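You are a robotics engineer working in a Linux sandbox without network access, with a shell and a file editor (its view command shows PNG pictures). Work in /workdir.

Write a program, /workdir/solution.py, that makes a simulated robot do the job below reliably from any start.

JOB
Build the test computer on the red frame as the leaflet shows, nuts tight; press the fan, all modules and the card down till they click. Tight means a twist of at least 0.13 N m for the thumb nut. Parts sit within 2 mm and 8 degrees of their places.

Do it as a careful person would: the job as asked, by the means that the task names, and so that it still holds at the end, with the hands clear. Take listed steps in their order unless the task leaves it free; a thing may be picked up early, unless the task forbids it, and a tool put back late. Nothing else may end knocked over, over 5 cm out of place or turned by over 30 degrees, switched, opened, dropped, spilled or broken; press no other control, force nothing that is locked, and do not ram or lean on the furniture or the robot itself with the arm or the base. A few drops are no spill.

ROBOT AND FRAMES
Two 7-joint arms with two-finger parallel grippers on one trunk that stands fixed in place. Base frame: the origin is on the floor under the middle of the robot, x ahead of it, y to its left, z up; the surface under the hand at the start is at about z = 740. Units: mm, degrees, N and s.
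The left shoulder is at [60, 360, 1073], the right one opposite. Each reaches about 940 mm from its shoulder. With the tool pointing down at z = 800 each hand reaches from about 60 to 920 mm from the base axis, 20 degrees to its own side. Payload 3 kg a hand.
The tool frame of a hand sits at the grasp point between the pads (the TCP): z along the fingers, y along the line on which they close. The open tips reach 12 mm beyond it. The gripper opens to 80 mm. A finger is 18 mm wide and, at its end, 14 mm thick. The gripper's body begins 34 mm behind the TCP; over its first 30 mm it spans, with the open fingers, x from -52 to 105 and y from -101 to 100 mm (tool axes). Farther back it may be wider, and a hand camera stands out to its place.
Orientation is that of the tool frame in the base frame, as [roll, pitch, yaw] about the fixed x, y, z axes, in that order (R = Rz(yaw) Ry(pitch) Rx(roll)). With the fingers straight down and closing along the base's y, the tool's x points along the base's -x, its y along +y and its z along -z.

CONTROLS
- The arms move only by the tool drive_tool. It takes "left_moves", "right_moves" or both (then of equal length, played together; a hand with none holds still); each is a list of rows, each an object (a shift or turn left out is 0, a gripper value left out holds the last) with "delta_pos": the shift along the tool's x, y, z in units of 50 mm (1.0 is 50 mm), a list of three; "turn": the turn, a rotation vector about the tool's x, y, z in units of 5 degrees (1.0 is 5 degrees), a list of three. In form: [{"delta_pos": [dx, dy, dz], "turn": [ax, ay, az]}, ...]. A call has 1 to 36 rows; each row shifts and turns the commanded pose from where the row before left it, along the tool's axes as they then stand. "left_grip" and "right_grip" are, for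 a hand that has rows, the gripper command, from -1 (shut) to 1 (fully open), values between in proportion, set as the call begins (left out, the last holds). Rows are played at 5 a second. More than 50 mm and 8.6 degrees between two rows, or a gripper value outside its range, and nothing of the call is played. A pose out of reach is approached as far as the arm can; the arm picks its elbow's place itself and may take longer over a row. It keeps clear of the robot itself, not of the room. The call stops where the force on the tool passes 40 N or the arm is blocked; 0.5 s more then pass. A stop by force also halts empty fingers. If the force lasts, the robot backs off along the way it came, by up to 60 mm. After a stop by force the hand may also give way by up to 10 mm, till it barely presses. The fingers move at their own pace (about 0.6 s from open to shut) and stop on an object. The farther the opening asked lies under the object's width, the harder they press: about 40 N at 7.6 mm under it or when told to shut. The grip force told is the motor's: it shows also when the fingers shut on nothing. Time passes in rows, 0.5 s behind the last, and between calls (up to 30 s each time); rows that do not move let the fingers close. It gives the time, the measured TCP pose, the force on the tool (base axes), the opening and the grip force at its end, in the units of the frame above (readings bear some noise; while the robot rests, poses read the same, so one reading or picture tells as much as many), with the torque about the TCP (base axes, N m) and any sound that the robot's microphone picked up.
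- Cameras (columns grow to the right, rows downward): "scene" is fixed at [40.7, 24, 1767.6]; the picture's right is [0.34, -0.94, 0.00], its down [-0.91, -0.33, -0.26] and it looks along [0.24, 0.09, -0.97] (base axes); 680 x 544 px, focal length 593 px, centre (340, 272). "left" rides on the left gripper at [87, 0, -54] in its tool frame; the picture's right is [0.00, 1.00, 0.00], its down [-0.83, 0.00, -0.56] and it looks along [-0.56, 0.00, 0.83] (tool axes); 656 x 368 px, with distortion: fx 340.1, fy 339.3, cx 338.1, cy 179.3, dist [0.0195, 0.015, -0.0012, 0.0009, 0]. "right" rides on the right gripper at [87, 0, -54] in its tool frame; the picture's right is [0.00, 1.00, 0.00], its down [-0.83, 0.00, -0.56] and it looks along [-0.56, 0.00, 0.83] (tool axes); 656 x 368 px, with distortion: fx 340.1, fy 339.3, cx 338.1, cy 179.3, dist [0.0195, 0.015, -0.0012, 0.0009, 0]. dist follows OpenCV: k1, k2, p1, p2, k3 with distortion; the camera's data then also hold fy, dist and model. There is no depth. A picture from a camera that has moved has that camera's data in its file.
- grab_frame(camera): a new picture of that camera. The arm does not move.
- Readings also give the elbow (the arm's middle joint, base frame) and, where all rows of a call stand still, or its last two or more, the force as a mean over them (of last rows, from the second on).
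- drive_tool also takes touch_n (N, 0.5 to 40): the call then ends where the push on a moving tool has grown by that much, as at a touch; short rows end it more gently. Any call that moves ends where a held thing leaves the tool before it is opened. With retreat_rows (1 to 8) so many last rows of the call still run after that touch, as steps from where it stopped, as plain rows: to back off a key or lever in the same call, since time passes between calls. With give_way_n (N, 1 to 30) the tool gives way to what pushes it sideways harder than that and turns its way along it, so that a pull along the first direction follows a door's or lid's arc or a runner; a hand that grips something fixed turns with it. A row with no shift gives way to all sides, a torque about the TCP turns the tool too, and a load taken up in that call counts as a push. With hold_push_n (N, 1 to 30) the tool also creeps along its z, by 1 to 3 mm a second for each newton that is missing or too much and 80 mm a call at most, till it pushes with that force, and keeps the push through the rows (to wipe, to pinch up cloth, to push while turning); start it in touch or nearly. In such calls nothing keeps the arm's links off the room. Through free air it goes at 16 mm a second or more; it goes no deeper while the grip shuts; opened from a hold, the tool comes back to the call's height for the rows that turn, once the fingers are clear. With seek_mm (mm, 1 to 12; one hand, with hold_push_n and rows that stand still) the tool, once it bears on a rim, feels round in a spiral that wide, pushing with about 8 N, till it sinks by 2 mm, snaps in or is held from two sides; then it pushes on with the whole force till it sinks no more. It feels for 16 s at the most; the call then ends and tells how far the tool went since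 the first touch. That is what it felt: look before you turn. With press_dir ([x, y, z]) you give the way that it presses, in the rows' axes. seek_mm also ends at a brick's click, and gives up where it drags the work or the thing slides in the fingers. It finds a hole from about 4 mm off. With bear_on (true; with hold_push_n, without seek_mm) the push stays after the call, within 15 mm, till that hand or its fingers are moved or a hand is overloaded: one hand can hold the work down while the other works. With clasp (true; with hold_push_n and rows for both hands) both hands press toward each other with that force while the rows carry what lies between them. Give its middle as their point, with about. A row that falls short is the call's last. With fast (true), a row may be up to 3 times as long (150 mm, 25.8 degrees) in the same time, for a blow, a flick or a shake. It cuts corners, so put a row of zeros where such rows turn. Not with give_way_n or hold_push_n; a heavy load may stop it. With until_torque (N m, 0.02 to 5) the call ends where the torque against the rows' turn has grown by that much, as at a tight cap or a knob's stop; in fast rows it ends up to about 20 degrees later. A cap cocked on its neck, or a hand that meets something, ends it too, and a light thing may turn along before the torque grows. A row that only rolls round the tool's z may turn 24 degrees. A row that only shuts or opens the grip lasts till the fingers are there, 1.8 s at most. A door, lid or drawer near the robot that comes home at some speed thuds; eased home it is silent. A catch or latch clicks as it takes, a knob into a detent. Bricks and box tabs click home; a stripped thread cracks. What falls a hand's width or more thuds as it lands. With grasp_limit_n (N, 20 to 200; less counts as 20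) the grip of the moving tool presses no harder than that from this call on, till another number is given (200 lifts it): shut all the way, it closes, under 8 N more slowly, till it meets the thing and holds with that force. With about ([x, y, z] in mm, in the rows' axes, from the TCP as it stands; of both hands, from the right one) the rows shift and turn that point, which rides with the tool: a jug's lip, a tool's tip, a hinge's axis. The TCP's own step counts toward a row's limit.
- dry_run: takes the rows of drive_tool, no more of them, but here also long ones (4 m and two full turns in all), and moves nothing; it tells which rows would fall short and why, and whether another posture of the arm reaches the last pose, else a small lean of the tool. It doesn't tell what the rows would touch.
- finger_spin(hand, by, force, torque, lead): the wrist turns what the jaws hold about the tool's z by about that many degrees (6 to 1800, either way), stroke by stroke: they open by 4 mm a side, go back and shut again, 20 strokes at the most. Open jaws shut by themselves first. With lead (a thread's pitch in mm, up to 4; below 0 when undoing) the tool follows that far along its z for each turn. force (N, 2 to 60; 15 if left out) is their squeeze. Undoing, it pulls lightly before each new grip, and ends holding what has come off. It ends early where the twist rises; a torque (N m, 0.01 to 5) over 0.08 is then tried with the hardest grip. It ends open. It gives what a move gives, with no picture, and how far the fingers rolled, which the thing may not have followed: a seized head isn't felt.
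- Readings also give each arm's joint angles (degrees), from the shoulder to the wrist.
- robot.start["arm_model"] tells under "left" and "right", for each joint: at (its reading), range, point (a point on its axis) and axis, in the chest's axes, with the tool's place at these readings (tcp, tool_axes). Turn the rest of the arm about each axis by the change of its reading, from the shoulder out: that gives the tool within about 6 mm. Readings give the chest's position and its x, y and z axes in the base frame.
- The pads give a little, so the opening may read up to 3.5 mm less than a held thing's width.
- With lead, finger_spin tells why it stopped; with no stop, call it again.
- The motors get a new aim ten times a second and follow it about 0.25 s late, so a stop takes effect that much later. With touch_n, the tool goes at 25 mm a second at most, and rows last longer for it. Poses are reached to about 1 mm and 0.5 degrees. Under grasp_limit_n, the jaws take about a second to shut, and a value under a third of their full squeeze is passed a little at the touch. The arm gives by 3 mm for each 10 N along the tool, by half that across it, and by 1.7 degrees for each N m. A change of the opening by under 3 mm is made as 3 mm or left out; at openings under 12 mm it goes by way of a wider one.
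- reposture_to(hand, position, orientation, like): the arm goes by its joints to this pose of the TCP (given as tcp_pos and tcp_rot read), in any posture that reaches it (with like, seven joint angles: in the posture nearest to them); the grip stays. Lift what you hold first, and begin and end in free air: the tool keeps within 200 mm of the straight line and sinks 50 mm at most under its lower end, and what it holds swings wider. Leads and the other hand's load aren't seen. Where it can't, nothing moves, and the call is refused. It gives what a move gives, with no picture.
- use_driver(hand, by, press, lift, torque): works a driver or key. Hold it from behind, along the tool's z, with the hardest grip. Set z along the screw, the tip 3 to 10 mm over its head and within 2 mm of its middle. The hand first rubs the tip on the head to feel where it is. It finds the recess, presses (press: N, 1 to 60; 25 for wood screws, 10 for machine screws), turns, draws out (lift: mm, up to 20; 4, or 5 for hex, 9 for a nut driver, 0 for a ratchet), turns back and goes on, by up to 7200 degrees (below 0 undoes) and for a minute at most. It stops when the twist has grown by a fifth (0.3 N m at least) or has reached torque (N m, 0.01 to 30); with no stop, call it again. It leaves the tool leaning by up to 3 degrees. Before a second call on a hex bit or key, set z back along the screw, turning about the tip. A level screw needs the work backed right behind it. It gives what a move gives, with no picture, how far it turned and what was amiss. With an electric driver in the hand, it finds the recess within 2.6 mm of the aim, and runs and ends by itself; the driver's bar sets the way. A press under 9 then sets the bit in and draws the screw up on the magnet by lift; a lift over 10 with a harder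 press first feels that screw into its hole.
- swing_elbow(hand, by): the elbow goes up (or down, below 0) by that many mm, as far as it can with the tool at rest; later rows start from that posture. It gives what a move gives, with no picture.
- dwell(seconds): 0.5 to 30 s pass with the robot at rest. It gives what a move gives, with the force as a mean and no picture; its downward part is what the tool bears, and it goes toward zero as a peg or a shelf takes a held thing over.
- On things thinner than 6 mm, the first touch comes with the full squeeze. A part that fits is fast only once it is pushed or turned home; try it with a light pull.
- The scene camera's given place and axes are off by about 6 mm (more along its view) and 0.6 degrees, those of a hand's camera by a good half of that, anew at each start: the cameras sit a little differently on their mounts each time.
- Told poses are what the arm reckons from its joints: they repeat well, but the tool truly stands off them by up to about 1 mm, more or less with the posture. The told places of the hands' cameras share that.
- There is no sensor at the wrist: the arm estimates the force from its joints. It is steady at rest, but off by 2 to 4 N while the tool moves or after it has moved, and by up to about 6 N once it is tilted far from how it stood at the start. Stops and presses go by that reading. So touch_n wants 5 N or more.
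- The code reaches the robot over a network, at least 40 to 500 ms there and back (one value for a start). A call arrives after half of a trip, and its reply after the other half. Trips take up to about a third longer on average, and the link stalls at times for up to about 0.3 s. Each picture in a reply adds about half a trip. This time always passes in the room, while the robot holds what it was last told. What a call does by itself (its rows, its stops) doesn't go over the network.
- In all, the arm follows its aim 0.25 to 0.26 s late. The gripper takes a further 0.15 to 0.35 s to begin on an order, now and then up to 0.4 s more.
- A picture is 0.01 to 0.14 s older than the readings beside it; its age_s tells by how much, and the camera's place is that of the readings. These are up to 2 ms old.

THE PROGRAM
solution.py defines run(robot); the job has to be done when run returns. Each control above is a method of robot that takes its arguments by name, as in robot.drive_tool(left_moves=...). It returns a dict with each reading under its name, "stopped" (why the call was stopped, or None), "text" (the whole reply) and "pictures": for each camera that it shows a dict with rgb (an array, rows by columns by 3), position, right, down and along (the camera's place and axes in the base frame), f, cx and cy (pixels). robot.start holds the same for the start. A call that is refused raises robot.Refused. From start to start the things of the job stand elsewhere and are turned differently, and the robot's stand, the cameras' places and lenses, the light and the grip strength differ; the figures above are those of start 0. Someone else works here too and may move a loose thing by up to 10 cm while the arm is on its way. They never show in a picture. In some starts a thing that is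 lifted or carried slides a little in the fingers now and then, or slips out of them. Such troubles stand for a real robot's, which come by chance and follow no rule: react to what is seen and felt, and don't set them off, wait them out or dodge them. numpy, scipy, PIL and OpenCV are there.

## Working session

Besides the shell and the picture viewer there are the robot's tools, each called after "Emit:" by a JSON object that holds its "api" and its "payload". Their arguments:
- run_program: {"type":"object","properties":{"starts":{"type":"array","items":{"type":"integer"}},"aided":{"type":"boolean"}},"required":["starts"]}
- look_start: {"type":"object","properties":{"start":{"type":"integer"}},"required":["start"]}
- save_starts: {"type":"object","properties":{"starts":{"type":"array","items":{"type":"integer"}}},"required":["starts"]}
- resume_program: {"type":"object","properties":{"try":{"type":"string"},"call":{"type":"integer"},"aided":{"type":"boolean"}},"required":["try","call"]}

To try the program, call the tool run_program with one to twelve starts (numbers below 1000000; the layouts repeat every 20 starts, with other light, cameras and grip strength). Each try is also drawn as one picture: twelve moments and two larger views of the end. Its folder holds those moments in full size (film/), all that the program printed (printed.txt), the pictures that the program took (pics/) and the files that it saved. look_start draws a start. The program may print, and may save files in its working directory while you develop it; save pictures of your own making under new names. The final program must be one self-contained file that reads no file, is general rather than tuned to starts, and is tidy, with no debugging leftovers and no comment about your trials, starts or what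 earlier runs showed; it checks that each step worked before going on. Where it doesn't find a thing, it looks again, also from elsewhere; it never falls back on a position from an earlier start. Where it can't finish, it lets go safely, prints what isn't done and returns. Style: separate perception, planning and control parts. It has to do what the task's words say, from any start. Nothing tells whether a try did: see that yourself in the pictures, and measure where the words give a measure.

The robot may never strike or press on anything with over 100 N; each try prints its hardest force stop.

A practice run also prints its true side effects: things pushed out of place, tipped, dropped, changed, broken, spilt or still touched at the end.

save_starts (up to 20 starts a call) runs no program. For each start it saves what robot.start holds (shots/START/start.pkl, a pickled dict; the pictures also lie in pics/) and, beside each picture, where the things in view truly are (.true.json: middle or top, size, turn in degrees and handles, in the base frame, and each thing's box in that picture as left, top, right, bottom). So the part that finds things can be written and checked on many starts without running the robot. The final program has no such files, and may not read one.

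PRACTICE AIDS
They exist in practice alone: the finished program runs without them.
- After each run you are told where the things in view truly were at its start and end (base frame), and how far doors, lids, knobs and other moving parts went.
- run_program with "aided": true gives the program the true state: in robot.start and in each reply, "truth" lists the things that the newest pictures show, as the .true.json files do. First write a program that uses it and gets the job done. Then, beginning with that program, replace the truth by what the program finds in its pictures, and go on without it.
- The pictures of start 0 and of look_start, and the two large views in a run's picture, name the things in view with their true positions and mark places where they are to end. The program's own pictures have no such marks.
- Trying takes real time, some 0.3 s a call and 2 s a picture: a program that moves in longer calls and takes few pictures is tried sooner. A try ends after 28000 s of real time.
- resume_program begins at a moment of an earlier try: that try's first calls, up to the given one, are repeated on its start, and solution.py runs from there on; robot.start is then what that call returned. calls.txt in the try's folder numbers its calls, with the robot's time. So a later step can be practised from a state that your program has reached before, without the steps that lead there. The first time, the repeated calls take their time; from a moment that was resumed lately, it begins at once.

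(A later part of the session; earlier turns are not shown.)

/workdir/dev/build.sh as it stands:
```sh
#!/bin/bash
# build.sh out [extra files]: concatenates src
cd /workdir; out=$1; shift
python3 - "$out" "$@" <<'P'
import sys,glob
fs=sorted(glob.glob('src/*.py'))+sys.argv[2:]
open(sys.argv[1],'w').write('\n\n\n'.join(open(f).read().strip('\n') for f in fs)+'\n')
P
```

```bash
cd /workdir && cat src/60_arm.py src/65_survey.py src/70_handling.py
```

```text
# ----------------------------------------------------------------------------
# Control, first part: one arm with its gripper and camera, and its travels
# ----------------------------------------------------------------------------

PARKING = {"left": placed(DOWN, (330, 620, 1030)), "right": placed(DOWN, (330, -620, 1030))}


class Trouble(Exception):
    """Something did not go as planned."""


class Astray(Trouble):
    """The frame is not where it was."""


class Lost(Trouble):
    """A part is not where it was thought to be; it should be sought round these points."""

    def __init__(self, message, *points):
        super().__init__(message)
        self.points = points


class Arm:
    def __init__(self, robot, side, readings):
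        self.robot, self.side, self.readings = robot, side, readings
        chest = frame_from(*readings["chest axes"][1:], readings["chest position"])
        self.kinematics = Kinematics(readings["arm_model"][side], chest)
        self.inward = 1 if side == "right" else -1  # the sense of a yaw toward the other arm
        self.lens = Lens()
        self.mount = inverse(self.pose) @ Shot(readings["pictures"][side], self.lens).told
        self.held = self.pinch = None  # the part in the fingers, posed in the tool's axes, and how it is held
        self.home = None  # where the held part can be put back
        self.parked = False
        self.firm = self.clicked = False  # whether the held part's pose is known, and whether it has clicked
        self.idle = np.zeros(3)  # the force that was read just before the held part touched down

    def reading(self, name):
        return np.array(self.readings[f"{self.side}_{name}"], float)

    @property
    def pose(self):
        pose = shift(*self.reading("tcp_pos"))
        pose[:3, :3] = Rotation.from_euler("xyz", self.reading("tcp_rot"), degrees=True).as_matrix()
        return pose

    @property
    def angles(self):
        return self.reading("joint angles")

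    @property
    def gap(self):
        return float(self.reading("finger_gap"))

    @property
    def grip(self):
        return Grip(self.pinch, inverse(self.held.pose), 0)

    def call(self, control, **arguments):
        try:
            reply = getattr(self.robot, control)(**arguments)
        except self.robot.Refused as refusal:
            raise Trouble(f"{control} was refused: {refusal}") from refusal
        self.readings.update(reply)
        self.clicked |= any(line.startswith("heard") and ("snap" in line or "click" in line)
                            for line in reply["text"].splitlines())
        if self.held and "left the tool" in str(reply["stopped"]):
            self.lose()
        return reply

    def lose(self):
        kind, self.held, self.pinch = self.held.kind, None, None
        raise Lost(f"the {kind.name} is no longer in the hand", self.pose[:3, 3], self.home[:3, 3])

    def drive(self, rows, gap=None, **options):
        """Plays rows, and tells whether nothing stopped them."""
        if gap is not None:
            options[f"{self.side}_grip"] = float(np.clip(gap / 40 - 1, -1, 1))
        return not any(self.call("drive_tool", **{f"{self.side}_moves": rows[i:i + 36]}, **options)["stopped"]
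                       for i in range(0, len(rows), 36))

    def rows_to(self, goal, stride=40.0):
        """Rows along a straight line from where the tool stands."""
        step = difference(goal, self.pose)
        count = int(max(np.linalg.norm(step[:3]) / stride, np.linalg.norm(step[3:]) / 7)) + 1
        poses = poses_between(self.pose, goal, count)
        moves = [inverse(a) @ b for a, b in zip(poses, poses[1:])]
        return [{"delta_pos": (move[:3, 3] / 50).tolist(), "turn": (rotation_vector(move) / 5).tolist()}
                for move in moves]

    def glide(self, goal, stride=40.0, **options):
        """Goes straight toward a pose, and tells whether nothing stopped the tool."""
        return self.drive(self.rows_to(goal, stride) + [{}], **options)

    def move(self, goal, stride=40.0, **options):
        """Goes straight to a pose through what should be free air."""
        if np.linalg.norm(difference(goal, self.pose)) > 2 or options.get("gap") is not None:
            if not self.glide(goal, stride, **options) or np.linalg.norm(difference(goal, self.pose)) > 8:
                raise Trouble(f"the {self.side} hand was stopped on its way")

    def settle(self, goal, within=0.35):
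        """Corrects the pose in small steps, as the joints stick a little."""
        lever = np.radians(self.held.shape.radius if self.held else 10)
        for _ in range(8):
            error = difference(goal, self.pose)
            across = np.hypot(np.linalg.norm(error[:2]), lever * error[5])
            if across < within and abs(error[2]) < 1.0 and np.linalg.norm(error[3:]) < 0.6:
                return
            large = np.linalg.norm(error[:3]) > 1.5 or np.linalg.norm(error[3:]) > 1.0
            self.glide(nudged(self.pose, error * (1.0 if large else 0.6)))
            within += 0.04

    def touch_down(self, depth, force):
        """Goes straight down till the tool meets this force, by depth at the most."""
        self.idle = self.reading("force")
        self.drive(self.rows_to(raised(self.pose, -depth), 2.0), touch_n=force)

    def lean(self, plumb, down):
        """One small step under load, which also takes back the sideways drift that the load brings."""
        aside = 0.5 * (plumb - self.pose[:3, 3]) + 0.1 * (self.reading("force") - self.idle)
        return self.drive(self.rows_to(shift(*np.clip(aside[:2], -1, 1), -down) @ self.pose) + [{}, {}])

    def bear(self, force, depth):
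        """Presses down ever harder till this force is read, a click is heard, or the tool has sunk by depth."""
        plumb = self.pose[:3, 3]
        for _ in range(16):
            missing = force - self.reading("force")[2]
            if self.clicked or missing < 1 or plumb[2] - self.pose[2, 3] > depth:
                return
            if not self.lean(plumb, np.clip(0.3 * missing, 0.8, 3.5)):
                return

    def relieve(self):
        """Comes up till the tool barely presses."""
        plumb = self.pose[:3, 3]
        for _ in range(5):
            load = (self.reading("force") - self.idle)[2]
            if load < 4.5 or not self.lean(plumb, -0.3 * load):
                return

    def swing(self, goal):
        """Goes by the joints to a pose in free air, ending in its best posture; tells whether there was a way."""
        try:
            reply = self.call("reposture_to", hand=self.side, position=goal[:3, 3].tolist(),
                              orientation=Rotation.from_matrix(goal[:3, :3]).as_euler("xyz", degrees=True).tolist(),
                              like=self.kinematics.posture(goal)[0].tolist())
        except Trouble:
            return False
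        if reply["stopped"]:
            raise Trouble(f"the {self.side} arm was stopped in its swing")
        return True

    def set_gap(self, gap):
        self.drive([{}], gap=gap)

    def let_go(self, gap):
        self.set_gap(gap)
        self.held = self.pinch = None

    def look(self):
        """A shot whose camera is tied to the TCP's reading, so that both share the arm's error."""
        shot = Shot(self.call("grab_frame", camera=self.side)["pictures"][self.side], self.lens)
        shot.tool = placed(shot.told @ inverse(self.mount), self.pose[:3, 3])
        shot.told = shot.tool @ self.mount
        shot.riders = [Body(fingers(round(self.gap)), shot.tool)]
        return shot


class Pilot:
    """Takes one hand at a time from place to place, with the other out of its way."""

    def __init__(self, navigator):
        self.navigator = navigator

    def go(self, arm, goal, gap=None):
        for other in self.navigator.arms:
            if other is not arm:
                self.park(other)
        self.travel(arm, goal, gap)

    def park(self, arm):
        if not arm.parked:
            self.travel(arm, PARKING[arm.side])
            arm.parked = True

    def travel(self, arm, goal, gap=None):
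        arm.parked = False
        if not self.navigator.straight(arm, goal):
            arm.move(self.navigator.perch(arm, arm.pose))
            perch = self.navigator.perch(arm, goal)
            for route in self.navigator.routes(arm, perch):
                if all(arm.swing(station) for station in route):
                    break
            else:
                raise Trouble(f"the {arm.side} arm found no way")
        arm.move(goal, gap=gap)
# ----------------------------------------------------------------------------
# Control, second part: looking round
# ----------------------------------------------------------------------------

class Surveyor:
    def __init__(self, pilot):
        self.pilot, self.navigator = pilot, pilot.navigator
        self.scene, self.arms = self.navigator.scene, self.navigator.arms

    def views(self, arm, *views):
        """Shots of targets, each given with a distance and perhaps a pitch and a yaw, as far as the arm can take them."""
        shots = []
        for view in views:
            tool = self.navigator.viewpoint(arm, *view)
            if tool is not None:
                self.pilot.go(arm, tool, None if arm.held or arm.gap > WIDEST - 1 else WIDEST)
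                shots.append(arm.look())
                if arm.held:
                    shots[-1].riders.append(Body(arm.held.shape, shots[-1].tool @ arm.held.pose))
        return shots

    def nearest_arm(self, point):
        return min(self.arms, key=lambda arm: np.linalg.norm(point - arm.kinematics.shoulder)
                   + 120 * arm.parked + 200 * bool(arm.held))

    def seek_frame(self, targets):
        """The frame and a shot of it from high up."""
        for target in targets:
            for shot in self.views(self.nearest_arm(target), (target, 460)):
                frame = find_frame(shot)
                if frame is not None:
                    return frame, shot
        raise Trouble("the red frame was not found")

    def mat_views(self, side, yaw=0):
        """Views that cover the left (-1) or the right (1) half of the mat and the table round it."""
        return [(apply(self.scene.mat.pose, (28 + side * x, y, -10)), 330, 34, yaw)
                for x, y in ((0, -30 - 80 * side), (270, -115), (270, 45))]

    def survey(self):
        """Finds the frame, calibrates both hand cameras on it, and finds the parts."""
        frame, high = self.seek_frame(np.array([(x, y, 740.0) for x in (520, 400, 640) for y in (30, -150, 250)]))
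        self.scene.lay_out(frame)
        shots = []
        for arm in sorted(self.arms, key=lambda arm: arm.parked):
            own = [high] if high.lens is arm.lens else []
            own += self.views(arm, (apply(frame.pose, (28, 0, 0)), 240, 10, 80 * arm.inward), *self.mat_views(arm.inward))
            balance_colours(arm.lens, own, self.scene.mat)
            if min(calibrate(arm.lens, own, frame)) < SEEN:
                raise Trouble(f"the {arm.side} camera could not be calibrated")
            shots += own
        self.scene.lay_out(frame)
        self.take_stock(shots)

    def take_stock(self, shots):
        if shots:
            take_stock(shots, self.scene, [arm.held for arm in self.arms if arm.held])

    def look_round(self, point):
        """Takes stock of what lies round a point, as seen from two sides."""
        point = np.r_[point[:2], FRAME_TOP]
        arm = self.nearest_arm(point)
        self.take_stock(self.views(arm, (point, 280), (point, 260, 20, 80 * arm.inward)))

    def search(self, kind, yaw):
        """Looks over the whole table till a part of this kind is found."""
        for arm in sorted(self.arms, key=lambda arm: arm.parked):
            self.take_stock(self.views(arm, *self.mat_views(arm.inward, arm.inward * yaw)))
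            known = [part for part in (*self.scene.loose, *self.scene.built) if part.kind is kind and part.score > SURE]
            if len(known) == KIT[kind]:
                return

    def find_computer(self):
        """Finds the frame again when it is not where it was."""
        before = self.scene.frame.pose
        frame, _ = self.seek_frame([apply(before, (28 + x, 0, 0)) for x in (0, -80, 80)])
        self.scene.move_computer(frame.pose @ inverse(before), None)
# ----------------------------------------------------------------------------
# Control, third part: taking a part, setting it down and handing it over
# ----------------------------------------------------------------------------

class Handler:
    def __init__(self, pilot, planner):
        self.pilot, self.planner, self.scene = pilot, planner, planner.scene

    def take(self, part, plan):
        """Picks a part up, unless a near look shows that the plan no longer suits it; tells whether it did."""
        arm, grip, expected = plan.arm, plan.grip, part.pose
        cost = self.planner.taking(arm, part, grip)[0]
        try:
            self.pilot.go(arm, backed(part.pose @ grip.pose, HOVER), plan.opening)
            self.confirm(part, arm.look(), True)
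            if (np.linalg.norm(difference(part.pose, expected)) > 10
                    or self.planner.taking(arm, part, grip)[0] > cost + 2):
                return False
            arm.move(backed(part.pose @ grip.pose, 14), touch_n=10)
            self.confirm(part, arm.look(), False)
            self.close_on(arm, part, grip)
        except Trouble:
            self.planner.failed.append((arm, expected @ grip.pose))
            raise
        self.scene.loose.remove(part)
        arm.move(raised(arm.pose, 22), stride=5, touch_n=25)
        return True

    def confirm(self, part, shot, anew):
        before = Part(part.kind, part.pose)
        if not relocate(part, shot, self.scene, anew):
            self.scene.loose.remove(part)
            self.scene.missed.append(before)
            raise Lost(f"the {part.kind.name} is not where it was seen", before.middle)
        part.score = max(part.score, SURE + 0.01)

    @staticmethod
    def close_on(arm, part, grip):
        """Comes the last bit, feeling for anything in the way, and shuts the fingers on a part."""
        goal, opening = part.pose @ grip.pose, arm.gap
        if np.linalg.norm(difference(backed(goal, 14), arm.pose)) > 1.5:
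            arm.move(backed(goal, 12), touch_n=10)
        if arm.glide(goal, stride=5, touch_n=8):
            arm.settle(goal, 0.5)
        elif np.linalg.norm(difference(goal, arm.pose)[:3]) < 2.5:
            arm.glide(backed(arm.pose, 0.7))
        else:
            arm.move(backed(arm.pose, 25))
            raise Lost(f"something is in the way to the {part.kind.name}", part.middle)
        part.shots = []
        arm.set_gap(0)
        if not grip.pinch.feels_right(arm.gap):
            arm.set_gap(opening)
            arm.move(backed(arm.pose, 25))
            raise Lost(f"the fingers missed the {part.kind.name}", part.middle)
        arm.held, arm.pinch = Part(part.kind, pinched(inverse(arm.pose) @ part.pose, grip.pinch)), grip.pinch
        arm.home, arm.idle, arm.firm, arm.clicked = part.pose, arm.reading("force"), True, False

    @staticmethod
    def watch(arm):
        """A shot that shows the held part, whose pose in the hand is corrected by it."""
        shot = arm.look()
        seen, empty = refit_held(arm.held, shot), arm.gap < SHUT
        if empty and not (seen and arm.pinch.feels_right(0)):
            arm.lose()
        arm.firm = seen or arm.pinch.feels_right(arm.gap)
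        shot.riders.append(Body(arm.held.shape, shot.tool @ arm.held.pose))
        return shot

    def set_down(self, arm, rest):
        """Lets the held part go where it touches the mat in this pose."""
        self.pilot.go(arm, raised(rest @ arm.grip.pose, 25))
        self.watch(arm)
        arm.idle = arm.reading("force")
        arm.glide(raised(rest @ arm.grip.pose, -2), stride=4, touch_n=6)
        arm.relieve()
        part = Part(arm.held.kind, arm.pose @ arm.held.pose)
        arm.let_go(arm.grip.openings[1])
        part.pose = settled(part, self.scene)
        self.scene.loose.append(part)
        arm.move(raised(arm.pose, 25), stride=10)

    def put_back(self, arm):
        """Sets the held part down where it came from, or else wherever it can be as it is held."""
        rest = self.planner.way_back(arm)
        if rest is None:
            raise Trouble(f"there is no place to set the {arm.held.kind.name} down")
        self.planner.failed.append((arm, arm.home @ arm.grip.pose))
        self.set_down(arm, rest)

    def hand_over(self, giver, meeting, second):
        """The other hand takes the held part in the air."""
        taker, grip = second.arm, second.grip
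        self.pilot.go(giver, meeting @ giver.grip.pose)
        self.watch(giver)
        part, shots = Part(giver.held.kind, giver.pose @ giver.held.pose), []
        self.pilot.travel(taker, backed(part.pose @ grip.pose, 2 * HOVER), second.opening)
        for back, leeway in ((HOVER, 4), (14, 1.5)):
            taker.move(backed(part.pose @ grip.pose, back), touch_n=12)
            shots.append(taker.look())
            if fit(part, shots, np.full(6, leeway), hand_bodies(giver.pose, giver.gap), (12, 5, 3, 2)) < SEEN - 0.1:
                taker.move(backed(taker.pose, 2 * HOVER - back))
                raise Trouble(f"the {part.kind.name} is not seen in the other hand")
        self.close_on(taker, part, grip)
        taker.home = self.scene.free_stand(part.kind)
        giver.let_go(giver.grip.openings[1])
        giver.move(backed(giver.pose, 20), stride=8)
        giver.move(backed(giver.pose, 2 * HOVER - 20))
        self.pilot.park(giver)
```

```bash
cd /workdir && cat src/75_fitting.py src/80_job.py dev/hooks.py
```

```text
# ----------------------------------------------------------------------------
# Control, fourth part: putting a held part in its seat and making it fast
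# ----------------------------------------------------------------------------

HUNT = [(0, 0), (0, 0), (1, 0), (-1, 0)]  # where to aim beside a seat, try by try
PITCH = 0.7  # of the studs' thread
TWIST = 0.22  # N m, well over what counts as tight
STROKE = 288


class Fitter:
    def __init__(self, handler, surveyor):
        self.handler, self.surveyor = handler, surveyor
        self.pilot, self.planner, self.scene = handler.pilot, handler.planner, handler.scene
        self.arm = self.placed = None  # a part that is in its seat but not yet checked, and who put it there
        self.fast = False

    def preview(self, arm, grip, step):
        """Looks at the frame with the empty hand, from where that will hold the board, which hides the frame."""
        shots = []
        for height in (130, 60):
            self.pilot.go(arm, raised(self.scene.seat(step) @ grip.pose, height), WIDEST)
            shots.append(arm.look())
            if not refit_base(self.scene.frame, shots, self.scene):
                raise Astray("the frame is not where it was")

    def put(self, arm, step):
        """Brings the held part into its seat, and tells whether that could be done as it is held."""
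        cost, alike = self.planner.seating(arm, arm.grip, step, arm.pose, slack=12)
        if cost == np.inf or not self.enter(arm, step, alike):
            return False
        if not step.fastening and self.left_to_go(arm, step) > 1.5:
            arm.bear(25, self.left_to_go(arm, step) + 2)
        height = self.left_to_go(arm, step) if step.fastening else 0
        self.arm, self.fast = arm, not step.fastening
        self.placed = Part(step.kind, raised(self.scene.seat(step) @ alike, height))
        self.scene.built.append(self.placed)
        return True

    def goal(self, arm, step, alike, height=0.0):
        return raised(self.scene.seat(step) @ alike @ arm.grip.pose, height)

    def left_to_go(self, arm, step):
        """How high the held part stands over its seat."""
        middle = step.kind.shape.bounds.mean(0)
        return float(apply(arm.pose @ arm.held.pose, middle)[2] - apply(self.scene.seat(step), middle)[2])

    def sight(self, arm, step, shots):
        """Looks at the held part and at what it is to go on."""
        shots = [*shots, self.handler.watch(arm)]
        base = self.scene.base(step)
        if step.kind is not BOARDS and not refit_base(self.scene.landmark if step.base else base, shots, self.scene):
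            raise Astray("the computer is not where it was")
        if step.base is SINKS:
            fit(base, shots, np.array([0.5, 0.5, 0.1, 0.1, 0.1, 1.0]), self.scene.bodies, (4, 2))
        return shots

    def entered(self, arm, step, goal):
        return self.left_to_go(arm, step) < max(step.mouth - 2.4, 1.7) and np.linalg.norm(difference(goal, arm.pose)[3:]) < 3

    def enter(self, arm, step, alike):
        """Brings the part into the mouth of its seat, feeling round for it where it meets a rim."""
        self.pilot.go(arm, self.goal(arm, step, alike, step.mouth + 45))
        shots = self.sight(arm, step, [])
        for x, y in HUNT:
            if not arm.firm or self.planner.strain(arm, self.goal(arm, step, alike)) == np.inf:
                break
            arm.move(self.goal(arm, step, alike, step.mouth + 5), stride=20, touch_n=20)
            self.sight(arm, step, shots)
            goal, shots = self.goal(arm, step, alike, step.mouth + 3), []
            arm.settle(shift(*x * unit(np.cross(goal[:3, 1], -UP)) + y * goal[:3, 1]) @ goal)
            arm.touch_down(self.left_to_go(arm, step) + 5, 14)
            if not self.entered(arm, step, goal) and self.left_to_go(arm, step) < step.mouth - 0.3:
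                arm.bear(24, 3)
            if not self.entered(arm, step, goal):
                arm.relieve()
                arm.drive([{}] * 3, hold_push_n=12, seek_mm=3, press_dir=(-UP @ arm.pose[:3, :3]).tolist())
            if self.entered(arm, step, goal):
                return True
            arm.move(placed(goal, (*arm.pose[:2, 3], goal[2, 3] + 4)), stride=5)
        arm.move(raised(arm.pose, 30))
        return False

    def secure(self, step):
        """Makes the placed part fast, lets it go and checks it: by the click, by the twist, or else by eye."""
        arm, part = self.arm, self.placed
        if not self.fast:
            if arm.held and step.fastening == "click" and arm.pinch.cost > 0:
                self.release(arm)
            if not arm.held:
                self.regrip(arm, part)
            self.fast = self.screw(arm, step) if step.fastening == "screw" else self.press(arm)
        self.release(arm)
        if not self.fast:
            raise Trouble(f"the {step.kind.name} does not get fast")
        part.pose = placed(part.pose, (*part.pose[:2, 3], self.scene.seat(step)[2, 3])) if step.fastening else part.pose
        if not step.fastening:
            self.inspect(arm, part)
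        self.placed = None

    def release(self, arm):
        """Takes the load off the placed part, lets it go, and draws the hand up."""
        if arm.held:
            arm.relieve()
            roomy = hand_room(arm.pose, arm.grip.release, self.scene.obstacles(self.placed)) > 0.3
            arm.let_go(arm.grip.release if roomy else arm.pinch.width + 2.2)
        if arm.pose[2, 3] < self.placed.cloud[:, 2].max() + 25:
            arm.move(raised(arm.pose, 15), stride=5, touch_n=25)
            arm.move(raised(arm.pose, 35))

    def inspect(self, arm, part):
        """Looks whether the placed part is in its seat, also from farther off and from the side."""
        if not sits(part, arm.look(), self.scene):
            for view in ((130 + part.shape.radius, 34, 0), (130 + part.shape.radius, 10, 70 * arm.inward)):
                if any(sits(part, shot, self.scene) for shot in self.surveyor.views(arm, (part.middle, *view))):
                    return
            self.scene.built.remove(part)
            self.placed = None
            raise Lost(f"the {part.kind.name} does not sit in its seat", part.middle)

    def regrip(self, arm, part):
        """Takes hold of the placed part again, over its middle."""
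        plan = self.planner.regrip(arm, part)
        if plan.grip is None:
            raise Trouble(f"the {part.kind.name} cannot be held in its seat")
        self.pilot.go(arm, backed(part.pose @ plan.grip.pose, HOVER), plan.opening)
        self.inspect(arm, part)
        self.pilot.go(arm, backed(part.pose @ plan.grip.pose, HOVER), plan.opening)
        self.handler.close_on(arm, part, plan.grip)

    @staticmethod
    def press(arm):
        """Presses the held part down till it clicks: steadily, and then with a short thrust on top."""
        for thrust in (4, 7, 10):
            arm.bear(37, 9)
            if not arm.clicked:
                arm.drive(arm.rows_to(raised(arm.pose, -thrust)) + [{}])
            if arm.clicked:
                return True
        return False

    def screw(self, arm, step):
        """Runs the nut down its stud in long strokes of the wrist, then tightens it; tells whether it is tight."""
        nut, width = apply(arm.pose @ arm.held.pose, (0, 0, 0)), arm.pinch.width
        strokes = 7 if self.left_to_go(arm, step) > 3 else 0

        def upright():
            return frame_from(arm.pose[:3, 1], -UP, (*nut[:2], self.placed.pose[2, 3] + 10.5))

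        def roll(angle):
            count = int(abs(angle) / 24.01) + 1
            return [{"turn": [0, 0, angle / count / 5]}] * count

        arm.relieve()
        arm.let_go(width + 5.5)
        for _ in range(strokes):
            back = arm.kinematics.high[6] - 30 - arm.angles[6]
            if not arm.drive([{}] + arm.rows_to(upright()) + roll(-back), gap=width + 5.5):
                return False
            arm.settle(upright(), 0.6)
            if not arm.drive([{}, {}] + roll(STROKE), gap=width - 3, until_torque=0.35):
                break
            self.placed.pose = raised(self.placed.pose, -PITCH * STROKE / 360)
        arm.drive([{}] + arm.rows_to(upright()) + roll(arm.angles[6]), gap=width + 5.5)
        for _ in range(3):
            reply = arm.call("finger_spin", hand=arm.side, by=1080, lead=PITCH, torque=TWIST)
            if "torque asked" in str(reply["stopped"]) + reply["text"]:
                return True
        return False
# ----------------------------------------------------------------------------
# The job
# ----------------------------------------------------------------------------

class Builder:
    def __init__(self, robot):
        readings = dict(robot.start)
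        self.arms = [Arm(robot, side, readings) for side in ("right", "left")]
        self.scene = Scene()
        navigator = Navigator(self.scene, self.arms)
        self.pilot, self.planner = Pilot(navigator), Planner(navigator)
        self.surveyor, self.handler = Surveyor(self.pilot), Handler(self.pilot, self.planner)
        self.fitter = Fitter(self.handler, self.surveyor)

    def build(self):
        steps = list(STEPS)
        try:
            self.surveyor.survey()
            while steps:
                self.do(steps[0])
                steps.pop(0)
        except Trouble as trouble:
            print(f"Stopped: {trouble}. Not put in: {', '.join(step.kind.name for step in steps)}.")
        self.finish()

    def do(self, step):
        """Goes on with a step, whatever happens on the way, till its part is in or the tries are used up."""
        self.planner.failed, cause = [], None
        for attempt in range(14):
            try:
                self.recover(cause)
                cause = None
                if self.advance(step, attempt):
                    return
            except Trouble as trouble:
                cause = trouble
        raise cause or Trouble(f"the {step.kind.name} could not be brought to its seat")

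    def advance(self, step, attempt):
        """Takes the next actions toward a step, and tells whether they finished it."""
        if self.fitter.placed is None:
            arm = next((arm for arm in self.arms if arm.held), None) or self.fetch(step, attempt)
            if arm is None:
                return False
            if not self.fitter.put(arm, step):
                self.handler.put_back(arm)
                self.surveyor.find_computer()
                return False
        self.fitter.secure(step)
        return True

    def fetch(self, step, attempt):
        """Takes a part for a step, and returns the arm that holds it ready, or None if it had to be set down first."""
        part, plan = self.choose(step, attempt)
        if step.kind is BOARDS and plan.rest is None:
            self.fitter.preview(plan.arm, plan.grip, step)
        if not self.handler.take(part, plan):
            return None
        if plan.rest is not None:
            self.handler.set_down(plan.arm, plan.rest)
            return None
        if plan.meeting is not None:
            self.handler.hand_over(plan.arm, plan.meeting, plan.second)
            return plan.second.arm
        return plan.arm

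    def choose(self, step, attempt):
        """The part to use for a step, and the plan for it."""
        part, plan = self.best_option(step)
        if plan is None or part.score < SURE:
            self.surveyor.search(step.kind, 30 * (attempt % 4))
            part, plan = self.best_option(step)
        if plan is None:
            raise Trouble(f"no {step.kind.name} is in sight and within reach")
        return part, plan

    def best_option(self, step):
        seat, best = self.scene.seat(step)[:3, 3], (np.inf, None, None)
        parts = [part for part in self.scene.loose if part.kind is step.kind]
        for part in sorted(parts, key=lambda part: np.linalg.norm(part.middle - seat) + 500 * (part.tilt > 20)):
            plan = self.planner.plan(part, step)
            best = min(best, (plan.cost + 20 * (part.score < SURE), part, plan), key=lambda entry: entry[0])
            if best[0] < 4:
                break
        return best[1:]

    def recover(self, trouble):
        """Looks again at what a trouble has put in doubt."""
        for arm in self.arms:
            if trouble and arm.held:
                self.handler.watch(arm)
        if isinstance(trouble, Astray):
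            self.surveyor.find_computer()
        if isinstance(trouble, Lost):
            for point in trouble.points:
                self.surveyor.look_round(point)
                if len(self.scene.loose) + len(self.scene.built) == len(STEPS):
                    break

    def finish(self):
        """Puts back what is still held, and takes the hands away."""
        for arm in self.arms:
            try:
                if self.fitter.placed is not None and arm is self.fitter.arm:
                    self.fitter.release(arm)
                elif arm.held:
                    self.handler.put_back(arm)
                self.pilot.park(arm)
            except Trouble as trouble:
                print(f"The {arm.side} hand is not clear: {trouble}.")


def run(robot):
    Builder(robot).build()
# ---- dev hooks (not in the final program) ----
import pickle,time,traceback,os
from PIL import Image
LOG=open('log.txt','w');G=dict(calls=0,n=0,t0=time.time(),depth=0)
np.set_printoptions(precision=1,suppress=True,linewidth=200)
def log(*a): print('%4d %4.0f'%(G['calls'],G['R']['clock']),' '*G['depth'],*a,file=LOG,flush=True)
NAMES={'nylon spacer':SPACERS,'thumb nut':NUTS,'blue main board':BOARDS,'processor':PROCESSORS,'alloy heat sink':SINKS,'test drive':DRIVES,'clock cell':CELLS,'cooler fan':FANS,'green memory module':MEMORIES,'power module':POWERS,'network card':CARDS}
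def truth(part):
    t=[x for x in G['R'].get('truth') or [] if NAMES.get(x['name']) is getattr(part,'kind',0)]
    if not t: return ''
    t=min(t,key=lambda x:np.linalg.norm(np.array(x['centre'])-part.middle));return 'TRUE%s t%s y%s'%(np.array(t['centre'])-part.middle,t['tilt'],t['yaw'])
def draw(shot,bodies,others=(),zoom=(480,320),pad=25):
    T=[Trace(shot,b,list(others)+list(bodies)+shot.riders) for b in bodies]
    px=np.concatenate([shot.project(apply(t.body.pose,t.local)) for t in T])
    if len(px): lo=np.maximum(px.min(0)-pad,0).astype(int);hi=np.minimum(px.max(0)+pad,shot.size).astype(int)
    else: lo,hi=np.zeros(2,int),shot.size
    zoom=min(zoom[0]/(hi-lo)[0],zoom[1]/(hi-lo)[1])
    im=(np.clip(shot.raw*shot.lens.balance,0,1)**0.75*255).astype('uint8')[lo[1]:hi[1],lo[0]:hi[0]]
    im=cv2.resize(im,None,fx=zoom,fy=zoom,interpolation=cv2.INTER_CUBIC)
    for t in T:
        if not len(t.local): continue
        t.search(2);e=t.errors()[0];p=(shot.project(apply(t.body.pose,t.local))-lo+0.5)*zoom-0.5
        for q,ee,w,wo in zip(p,e,t.weight,t.worth):
            cv2.circle(im,(int(round(q[0])),int(round(q[1]))),1,(0,255,0) if abs(ee)<1 and w>0.3*wo else (255,0,255),-1 if wo>0.5 else 1)
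    return im
def show(tag,shot,bodies,others=(),**k):
    Image.fromarray(draw(shot,bodies,others,**k)).save('d%04d_%s.jpg'%(G['calls'],tag.replace(' ','')),quality=88)
def nm(b): return b.kind.name.split()[-1] if hasattr(b,'kind') else 'frame'
class Count:
    def __init__(s,r,start): s.r=r;s.start=start;s.Refused=r.Refused
    def __getattr__(s,n):
        def f(**k):
            G['calls']+=1
            try: r=getattr(s.r,n)(**k)
            except s.r.Refused as e: log('REFUSED',n,str(e)[:150]);raise
            ex=[l for l in r['text'].split('\n') if not l.startswith(('clock','left_','right_','chest','left joints','right joints','truth','stops so far')) and 'by as much as was asked' not in l and n!='grab_frame']
            G['R'].update(r)
            if ex: log('!',n,[l[:130] for l in ex])
            return r
        return f
def around_(owner,name):
    def deco(h):
        f=owner[name] if isinstance(owner,dict) else getattr(owner,name)
        static=not isinstance(owner,dict) and isinstance(owner.__dict__[name],staticmethod)
        w=lambda *a,**k:h(f,*a,**k)
        if isinstance(owner,dict): owner[name]=w
        else: setattr(owner,name,staticmethod(w) if static else w)
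    return deco
GL=globals()
@around_(GL,'calibrate')
def _(f,lens,shots,level):
    r=f(lens,shots,level);log('calib %.2f %.2f'%r,difference(lens.offset,np.eye(4)),level.pose[:3,3],'%.2f'%bearing(level.pose[:3,0]),len(shots));return r
@around_(GL,'take_stock')
def _(f,shots,scene,held):
    dump('stock%04d'%G['calls'],(shots,scene,held));old=list(scene.loose);f(shots,scene,held)
    log('stock -',[nm(p) for p in old if p not in scene.loose],'+',' '.join('%s(%d,%d t%d s%d)'%(nm(p),*p.middle[:2],p.tilt,p.score*100) for p in scene.loose if p not in old),'n',len(scene.loose)+len(scene.built)+len(held))
@around_(GL,'relocate')
def _(f,part,shot,scene,anew=True):
    if DUMP: dump('reloc%04d'%G['calls'],(part,shot,scene,anew))
    p=part.pose;r=f(part,shot,scene,anew);log('reloc',nm(part),'%.2f'%seen_in(shot,part,scene.bodies),difference(part.pose,p),'t%d'%part.tilt,truth(part));show('r_'+nm(part),shot,[part],scene.bodies);return r
@around_(GL,'refit_held')
def _(f,held,shot):
    if DUMP: dump('held%04d'%G['calls'],(held,shot))
    p=held.pose;r=f(held,shot);h=shot.seen_from_tool();log('held %.2f'%seen_in(h,held,[]),difference(held.pose,p),held.pose[:3,3]);show('h_'+nm(held),h,[held]);return r
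@around_(GL,'refit_base')
def _(f,base,shots,scene):
    if DUMP: dump('base%04d'%G['calls'],(base,shots,scene))
    p=base.pose;r=f(base,shots,scene);d=difference(base.pose,p);log('base',nm(base),'%.2f'%seen_in(shots[-1],base,scene.bodies),d[[0,1,2,5]],'total',difference(scene.frame.pose,scene.mat.pose)[[0,1,2,5]]);show('b_'+nm(base),shots[-1],[base],scene.bodies,zoom=(800,450));return r
@around_(GL,'sits')
def _(f,part,shot,scene):
    if DUMP: dump('seat%04d'%G['calls'],(part,shot,scene))
    r=f(part,shot,scene);p=Part(part.kind,part.pose);s=fit(p,[shot],np.array([0.8,0.8,2.5,2,2,2]),scene.bodies,(6,4,2));log('sits',r,'%.2f'%s,p.middle-part.middle,'t%.1f'%p.tilt,truth(part));show('s_'+nm(p),shot,[p],scene.bodies);return r
@around_(Handler,'take')
def _(f,s,part,plan):
    t=part.pose@plan.grip.pose;log('take',nm(part),part.middle,'t%d'%part.tilt,plan.arm.side,'cost %.1f lean %d open %d'%(plan.cost,lean_of(t),plan.opening),'rest'*(plan.rest is not None),'handover'*(plan.meeting is not None));return f(s,part,plan)
@around_(Handler,'close_on')
def _(f,arm,part,grip):
    try: return f(arm,part,grip)
    finally: log('closed gap',G.get('shut'),difference(arm.pose,part.pose@grip.pose)[:3],'F',arm.reading('force'))
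def off(s,arm,step,p):
    q=p@arm.held.pose;m=step.kind.shape.bounds.mean(0)*(1,1,0);d=min((difference(q@shift(*m),s.scene.seat(step)@a@shift(*m)) for a in step.kind.alike),key=lambda d:np.linalg.norm(d[3:]))
    return '(%.1f %.1f|%.1f %.1f %.2f)'%tuple(d[[0,1,3,4,5]])
def state(arm):
    s,step=G['b'].fitter,G['step']
    return ('left %.1f '%s.left_to_go(arm,step)+off(s,arm,step,arm.pose) if arm.held else str(arm.pose[:3,3]))+' F%s gap %.1f'%(arm.reading('force'),arm.gap)
for n_ in ('touch_down','bear','relieve'):
    @around_(Arm,n_)
    def _(f,arm,*a,n_=n_):
        c=G['calls'];b=state(arm);f(arm,*a)
        if G['calls']>c: log(n_,G['calls']-c,*([b.split('F')[0],'->'] if n_=='touch_down' else []),state(arm))
@around_(Fitter,'entered')
def _(f,s,arm,step,goal):
    r=f(s,arm,step,goal)
    if G.get('seek'): log('after seek',r,state(arm))
    G['seek']=False;return r
@around_(Arm,'drive')
def _(f,arm,rows,gap=None,**k):
    r=f(arm,rows,gap,**k);G['seek']='seek_mm' in k
    if 'until_torque' in k: log('stroke',r,state(arm),arm.reading('ft_torque').tolist())
    return r
@around_(Arm,'set_gap')
def _(f,arm,gap):
    f(arm,gap)
    if gap==0: G['shut']=arm.gap
@around_(Fitter,'screw')
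def _(f,s,arm,step):
    if SCREW: return f(s,arm,step)
    return True
@around_(Fitter,'secure')
def _(f,s,step):
    p=s.placed;f(s,step)
    if step.fastening: sits(p,s.arm.look(),s.scene)
    if not SCREW and step.kind is NUTS: p.pose=raised(s.scene.seat(step),4.4)
@around_(Builder,'advance')
def _(f,s,step,attempt):
    try: return f(s,step,attempt)
    except Trouble as t: log('TROUBLE',type(t).__name__,t);raise
@around_(Builder,'recover')
def _(f,s,t):
    try: return f(s,t)
    except Trouble as t: log('TROUBLE in recovery',t);raise
class P(pickle.Pickler):
    def persistent_id(s,o):
        if isinstance(o,(Kind,Shape,Pinch)):
            return IDS.get(id(o))
    def reducer_override(s,o):
        if isinstance(o,Shot):
            d=dict(o.__dict__);d['raw']=(d['raw']*255+.5).astype('uint8') if d['raw'].dtype!=np.uint8 else d['raw'];return (dict,(dict(d,_cls='Shot'),))
        if isinstance(o,(Body,Lens,Scene,Shape)): return (dict,(dict(o.__dict__,_cls=type(o).__name__),))
        return NotImplemented
OBJ={k:v for k,v in GL.items() if isinstance(v,(Kind,Shape))};IDS={id(v):k for k,v in OBJ.items()}
def dump(name,o):
    import gzip
    with gzip.open(name+'.pk','wb',1) as f: P(f).dump(o)
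def load(path):
    import gzip
    u=pickle.Unpickler.__new__(type('U',(pickle.Unpickler,),{'persistent_load':lambda s,k:OBJ[k]}));u.__init__(gzip.open(path));memo={}
    def fix(o):
        if id(o) in memo: return memo[id(o)][0]
        if isinstance(o,dict) and '_cls' in o:
            n=object.__new__(GL[o['_cls']]);memo[id(o)]=n,o;n.__dict__.update({k:fix(v) for k,v in o.items() if k!='_cls'})
            if isinstance(n,Shot): n.raw=n.raw.astype(np.float32)/255
            return n
        return type(o)(map(fix,o)) if isinstance(o,(list,tuple)) else o
    return fix(u.load())
@around_(Builder,'do')
def _(f,s,step):
    i=STEPS.index(step);G['step']=step
    if i<G.get('first',0) or i>LAST or i in SKIP: return
    for p in s.scene.loose: p.shots=[]
    dump('state%02d'%i,(i,G['calls'],s.scene,[(a.lens,a.mount,a.parked) for a in s.arms],[G['R'][k] for k in KEEP]))
    log('=== step',i,step.kind.name,'real %d'%(time.time()-G['t0']));G['depth']=1
    try: return f(s,step)
    finally: G['depth']=0
KEEP=['arm_model']
@around_(Surveyor,'survey')
def _(f,s):
    if not RESUME: return f(s)
    G['first'],G['calls'],sc,A,_=load(RESUME);s.scene.__dict__.update(sc.__dict__)
    for a,(l,m,p) in zip(s.arms,A): a.lens,a.mount,a.parked=l,m,p
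def run(robot):
    st=dict(robot.start)
    if RESUME:
        st=pickle.load(open(os.path.dirname(RESUME)+'/start.pkl','rb'));pics=st['pictures'];st.update(robot.start);st['pictures']=pics
    pickle.dump(st,open('start.pkl','wb'));G['R']=dict(st)
    try:
        b=Builder(Count(robot,st));G['b']=b;b.build();log('END real %d'%(time.time()-G['t0']))
    except Exception: log(traceback.format_exc());raise
```

```bash
cd /workdir && dev/mk LAST=-1 && cat dev/tools.py | head -70 && cat dev/t_plan.py dev/t_find.py
```

```text
import sys,os,subprocess,glob,pickle,json,time
sys.path.insert(0,'/workdir/dev')
subprocess.run(['/workdir/dev/build.sh','/tmp/sol.py']);sys.path.insert(0,'/tmp')
from sol import *
import sol
from geo import load_pic
from mont import mont
np.set_printoptions(precision=2,suppress=True,linewidth=170)
def draw(shot,bodies,others=(),zoom=3,pad=15,reach=2,box_=None):
    T=[Trace(shot,b,list(others)+list(bodies)+shot.riders) for b in bodies]
    px=np.concatenate([shot.project(apply(t.body.pose,t.local)) for t in T]) if T else np.zeros((0,2))
    if box_ is None:
        if len(px): lo=np.maximum(px.min(0)-pad,0).astype(int);hi=np.minimum(px.max(0)+pad,shot.size).astype(int)
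        else: lo,hi=np.zeros(2,int),shot.size
    else: lo,hi=np.array(box_[:2]),np.array(box_[2:])
    if isinstance(zoom,tuple): zoom=min(zoom[0]/(hi-lo)[0],zoom[1]/(hi-lo)[1])
    im=(np.clip(shot.raw*shot.lens.balance,0,1)**0.75*255).astype('uint8')[lo[1]:hi[1],lo[0]:hi[0]]
    im=cv2.resize(im,None,fx=zoom,fy=zoom,interpolation=cv2.INTER_CUBIC)
    for t in T:
        if not len(t.local): continue
        t.search(reach);e=t.errors()[0];p=(shot.project(apply(t.body.pose,t.local))-lo+0.5)*zoom-0.5
        for q,ee,w,wo in zip(p,e,t.weight,t.worth):
            good=abs(ee)<1 and w>0.3*wo
            cv2.circle(im,(int(round(q[0])),int(round(q[1]))),1,(0,255,0) if good else (255,0,255),-1 if wo>0.5 else 1)
    return im
def ba_shots(pk,keys=None):
    C=pickle.load(open(pk,'rb'));out={};L=Lens()
    for k,c in C.items():
        out[k]=Shot(dict(rgb=c.rgb,position=c.p,down=c.R[1],along=c.R[2],f=c.K[0,0],fy=c.K[1,1],cx=c.K[0,2],cy=c.K[1,2],dist=c.dist),L)
        out[k].riders=[Body(Shape(box((-200,200),(23.5,60),(90,91),'hole',False)),out[k].pose)]
    return out
def refine(body,shots,others=(),rounds=3,reach=3,names=None,sig=1.0):
    """fits every face of every solid; prints the results"""
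    S=body.shape;n=len(S.low);lo0,hi0=S.low.copy(),S.high.copy()
    for it in range(rounds):
        T=[Trace(s,body,list(others)+s.riders) for s in shots];[t.search(reach if it<rounds-1 else 2) for t in T]
        A=[];E=[];W=[]
        for t in T:
            if not len(t.local): continue
            e,g,P=t.errors();g=g@body.pose[:3,:3];i=t.source[:,0].astype(int);f=t.source[:,1:4]
            J=np.zeros((len(e),n,2,3));r=np.arange(len(e));J[r,i,0]=g*(1-f);J[r,i,1]=g*f
            A.append(J.reshape(len(e),-1));E.append(e);W.append(t.weight)
        A,E,W=np.concatenate(A),np.concatenate(E),np.concatenate(W)
        cur=np.stack([S.low-lo0,S.high-hi0],1).ravel();x=np.zeros(n*6)
        for sc in (3,2,1,0.8):
            w=W/(1+((E-A@x)/sc)**2)**2/0.64;H=(A.T*w)@A+np.eye(n*6)/sig**2
            x=np.linalg.solve(H,(A.T*w)@E-cur/sig**2)
        x=x.reshape(n,2,3);S.low=S.low+x[:,0];S.high=S.high+x[:,1]
    sd=np.sqrt(np.diag(np.linalg.inv(H))).reshape(n,2,3)
    for i in range(n):
        if S.traced[i]:
            print(' ',i,MATERIAL_NAMES[S.material[i]],'  '.join('(%s)'%','.join('%.1f%s'%(v[i,a],'?' if sd[i,k,a]>0.25 else '') for k,v in enumerate((S.low,S.high))) for a in range(3)))
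    res=S.low,S.high;S.low,S.high=lo0,hi0
    return res
MOUNT=frame_from([-0.8262,0,-0.5635],[-0.5635,0,0.8262],[86.5,0,-53.7])
def shot_of(f,lens,gap=80):
    s=Shot(load_pic(f),lens);s.tool=s.told@inverse(MOUNT);s.riders=[Body(fingers(gap),s.tool)];s.name=f.split('/')[-1][:-4];return s
def balance(lens,shots,frame):
    pts=apply(frame.pose,[(u,v,-10) for u in np.arange(-150,200,10.) for v in (-125,-115,-105)])
    cs=[]
    for s in shots:
        px=s.project(pts);px=px[s.inside(px,5)&(px[:,1]<260)]
        if len(px): cs.append(s.colours(px[None])[0])
    lens.balance=lens.balance*0.45/np.median(np.concatenate(cs),0)
def mount_of(start,side):
    s=pickle.load(open(f'/workdir/shots/{start}/start.pkl','rb'))
    T=shift(*s[side+'_tcp_pos']);T[:3,:3]=Rotation.from_euler('xyz',s[side+'_tcp_rot'],degrees=True).as_matrix()
    return inverse(T)@Shot(s['pictures'][side],Lens()).told
def run_shots(run,side,start,gap=80,first=1):
    L=Lens();M=mount_of(start,side);S=[shot_of(f,L) for f in sorted(glob.glob(f'/workdir/runs/{run}/pics/*_{side}.png'))[first:]]
from tools import *
class A:
    def __init__(s,side,st):
        chest=frame_from(*st["chest axes"][1:],st["chest position"]);s.side=side;s.kinematics=Kinematics(st["arm_model"][side],chest);s.parked=False;s.held=None;s.pose=placed(DOWN,(400,0,1000));s.gap=80
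def scene_of(k):
    f=f'/tmp/scene{k}.pkl';names={v.name:v for v in KIT}
    if not os.path.exists(f):
        S,F,T=survey(k);F.pose[2,3]=758;sc=Scene();sc.lay_out(F);V=TopView(S,sc)
        for kind,n in KIT.items(): sc.loose+=find_parts(kind,n,S,V,sc)[:n]
        pickle.dump((F.pose,[(p.kind.name,p.pose) for p in sc.loose]),open(f,'wb'))
    F,P=pickle.load(open(f,'rb'));sc=Scene();sc.lay_out(Body(FRAME,F));sc.loose=[Part(names[n],p) for n,p in P];return sc
def job(k):
    sc=scene_of(k);st=pickle.load(open(f'/workdir/shots/{k}/start.pkl','rb'));arms=[A(s,st) for s in ('left','right')];pl=Planner(Navigator(sc,arms));out=[];t0=time.time()
    for step in STEPS:
        ps=[p for p in sc.loose if p.kind is step.kind];s='-'
        if ps:
            p=ps[0];s=''
            for _ in range(4):
                t1=time.time();P=pl.plan(p,step)
                if P.cost==np.inf: s+='FAIL';break
                s+='%s%d'%(P.arm.side[0].upper(),P.cost)+('^%d'%lean_of(p.pose@P.grip.pose) if lean_of(p.pose@P.grip.pose)>10 else '')+('(%ds)'%(time.time()-t1) if time.time()-t1>5 else '')
                if P.meeting is not None: s+='H x%d'%P.second.grip.pinch.pose[0,3]
                if P.rest is None: break
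                t=Part(p.kind,P.rest);s+='>t%d>'%t.tilt;p.pose=settled(t,sc)
            sc.loose.remove(p)
        sc.built.append(Part(step.kind,sc.seat(step)));out.append(step.kind.name.split()[-1][:3]+':'+s if step.kind not in (SPACERS,NUTS) else s)
    return f'{k} {time.time()-t0:.0f}s '+' '.join(out)
if __name__=='__main__':
    from multiprocessing import Pool
    cv2.setNumThreads(1)
    for r in Pool(2).imap(job,[int(a) for a in sys.argv[1:]] or LAYOUTS): print(r,flush=True)
from tools import *
NAMES={'nylon spacer':SPACERS,'thumb nut':NUTS,'blue main board':BOARDS,'processor':PROCESSORS,'alloy heat sink':SINKS,'test drive':DRIVES,'clock cell':CELLS,'cooler fan':FANS,'green memory module':MEMORIES,'power module':POWERS,'network card':CARDS}
def one(k,S,F,T):
    t0=time.time();sc=Scene();sc.lay_out(F);V=TopView(S,sc);out=[]
    for kind,n in KIT.items():
        P=find_parts(kind,n,S,V,sc);sc.loose+=P[:n];tr=[t for t in T if NAMES.get(t['name']) is kind];r=[]
        for i,p in enumerate(P[:n+1]):
            d=[np.linalg.norm(np.array(t['centre'])[:2]-p.middle[:2]) for t in tr]
            s='%d'%(p.score*100)
            if i>=n: s='('+s+')'
            elif d:
                t=tr[np.argmin(d)];tilt=angle_between(p.pose[:3,2],UP)
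                if kind is SPACERS: tilt=min(tilt,180-tilt);t=dict(t,tilt=min(t['tilt'],180-t['tilt']))
                if min(d)>4: s+='!%d'%min(d)
                elif abs(tilt-t['tilt'])>6: s+='/t%d:%d'%(tilt,t['tilt'])
            r.append(s)
        out.append(kind.name[-4:]+' '+' '.join(r)+' MISS'*max(0,n-len(P)))
    im=(np.clip(V.colours,0,1)**0.8*255).astype('uint8');im=np.ascontiguousarray(im)
    for p in sc.loose:
        q=apply(inverse(sc.mat.pose),p.cloud)[:,:2]+(480,300);cv2.polylines(im,[cv2.convexHull(q.astype(np.int32))],True,(255,0,255))
    cv2.imwrite(f'/tmp/top{k}.png',im[...,::-1])
    return f'{k} {time.time()-t0:.0f}s '+' | '.join(out)
def job(k): return one(k,*survey(k))
if __name__=='__main__':
    from multiprocessing import Pool
    cv2.setNumThreads(1)
    for r in Pool(2).imap(job,[int(a) for a in sys.argv[1:]] or LAYOUTS): print(r,flush=True)
```

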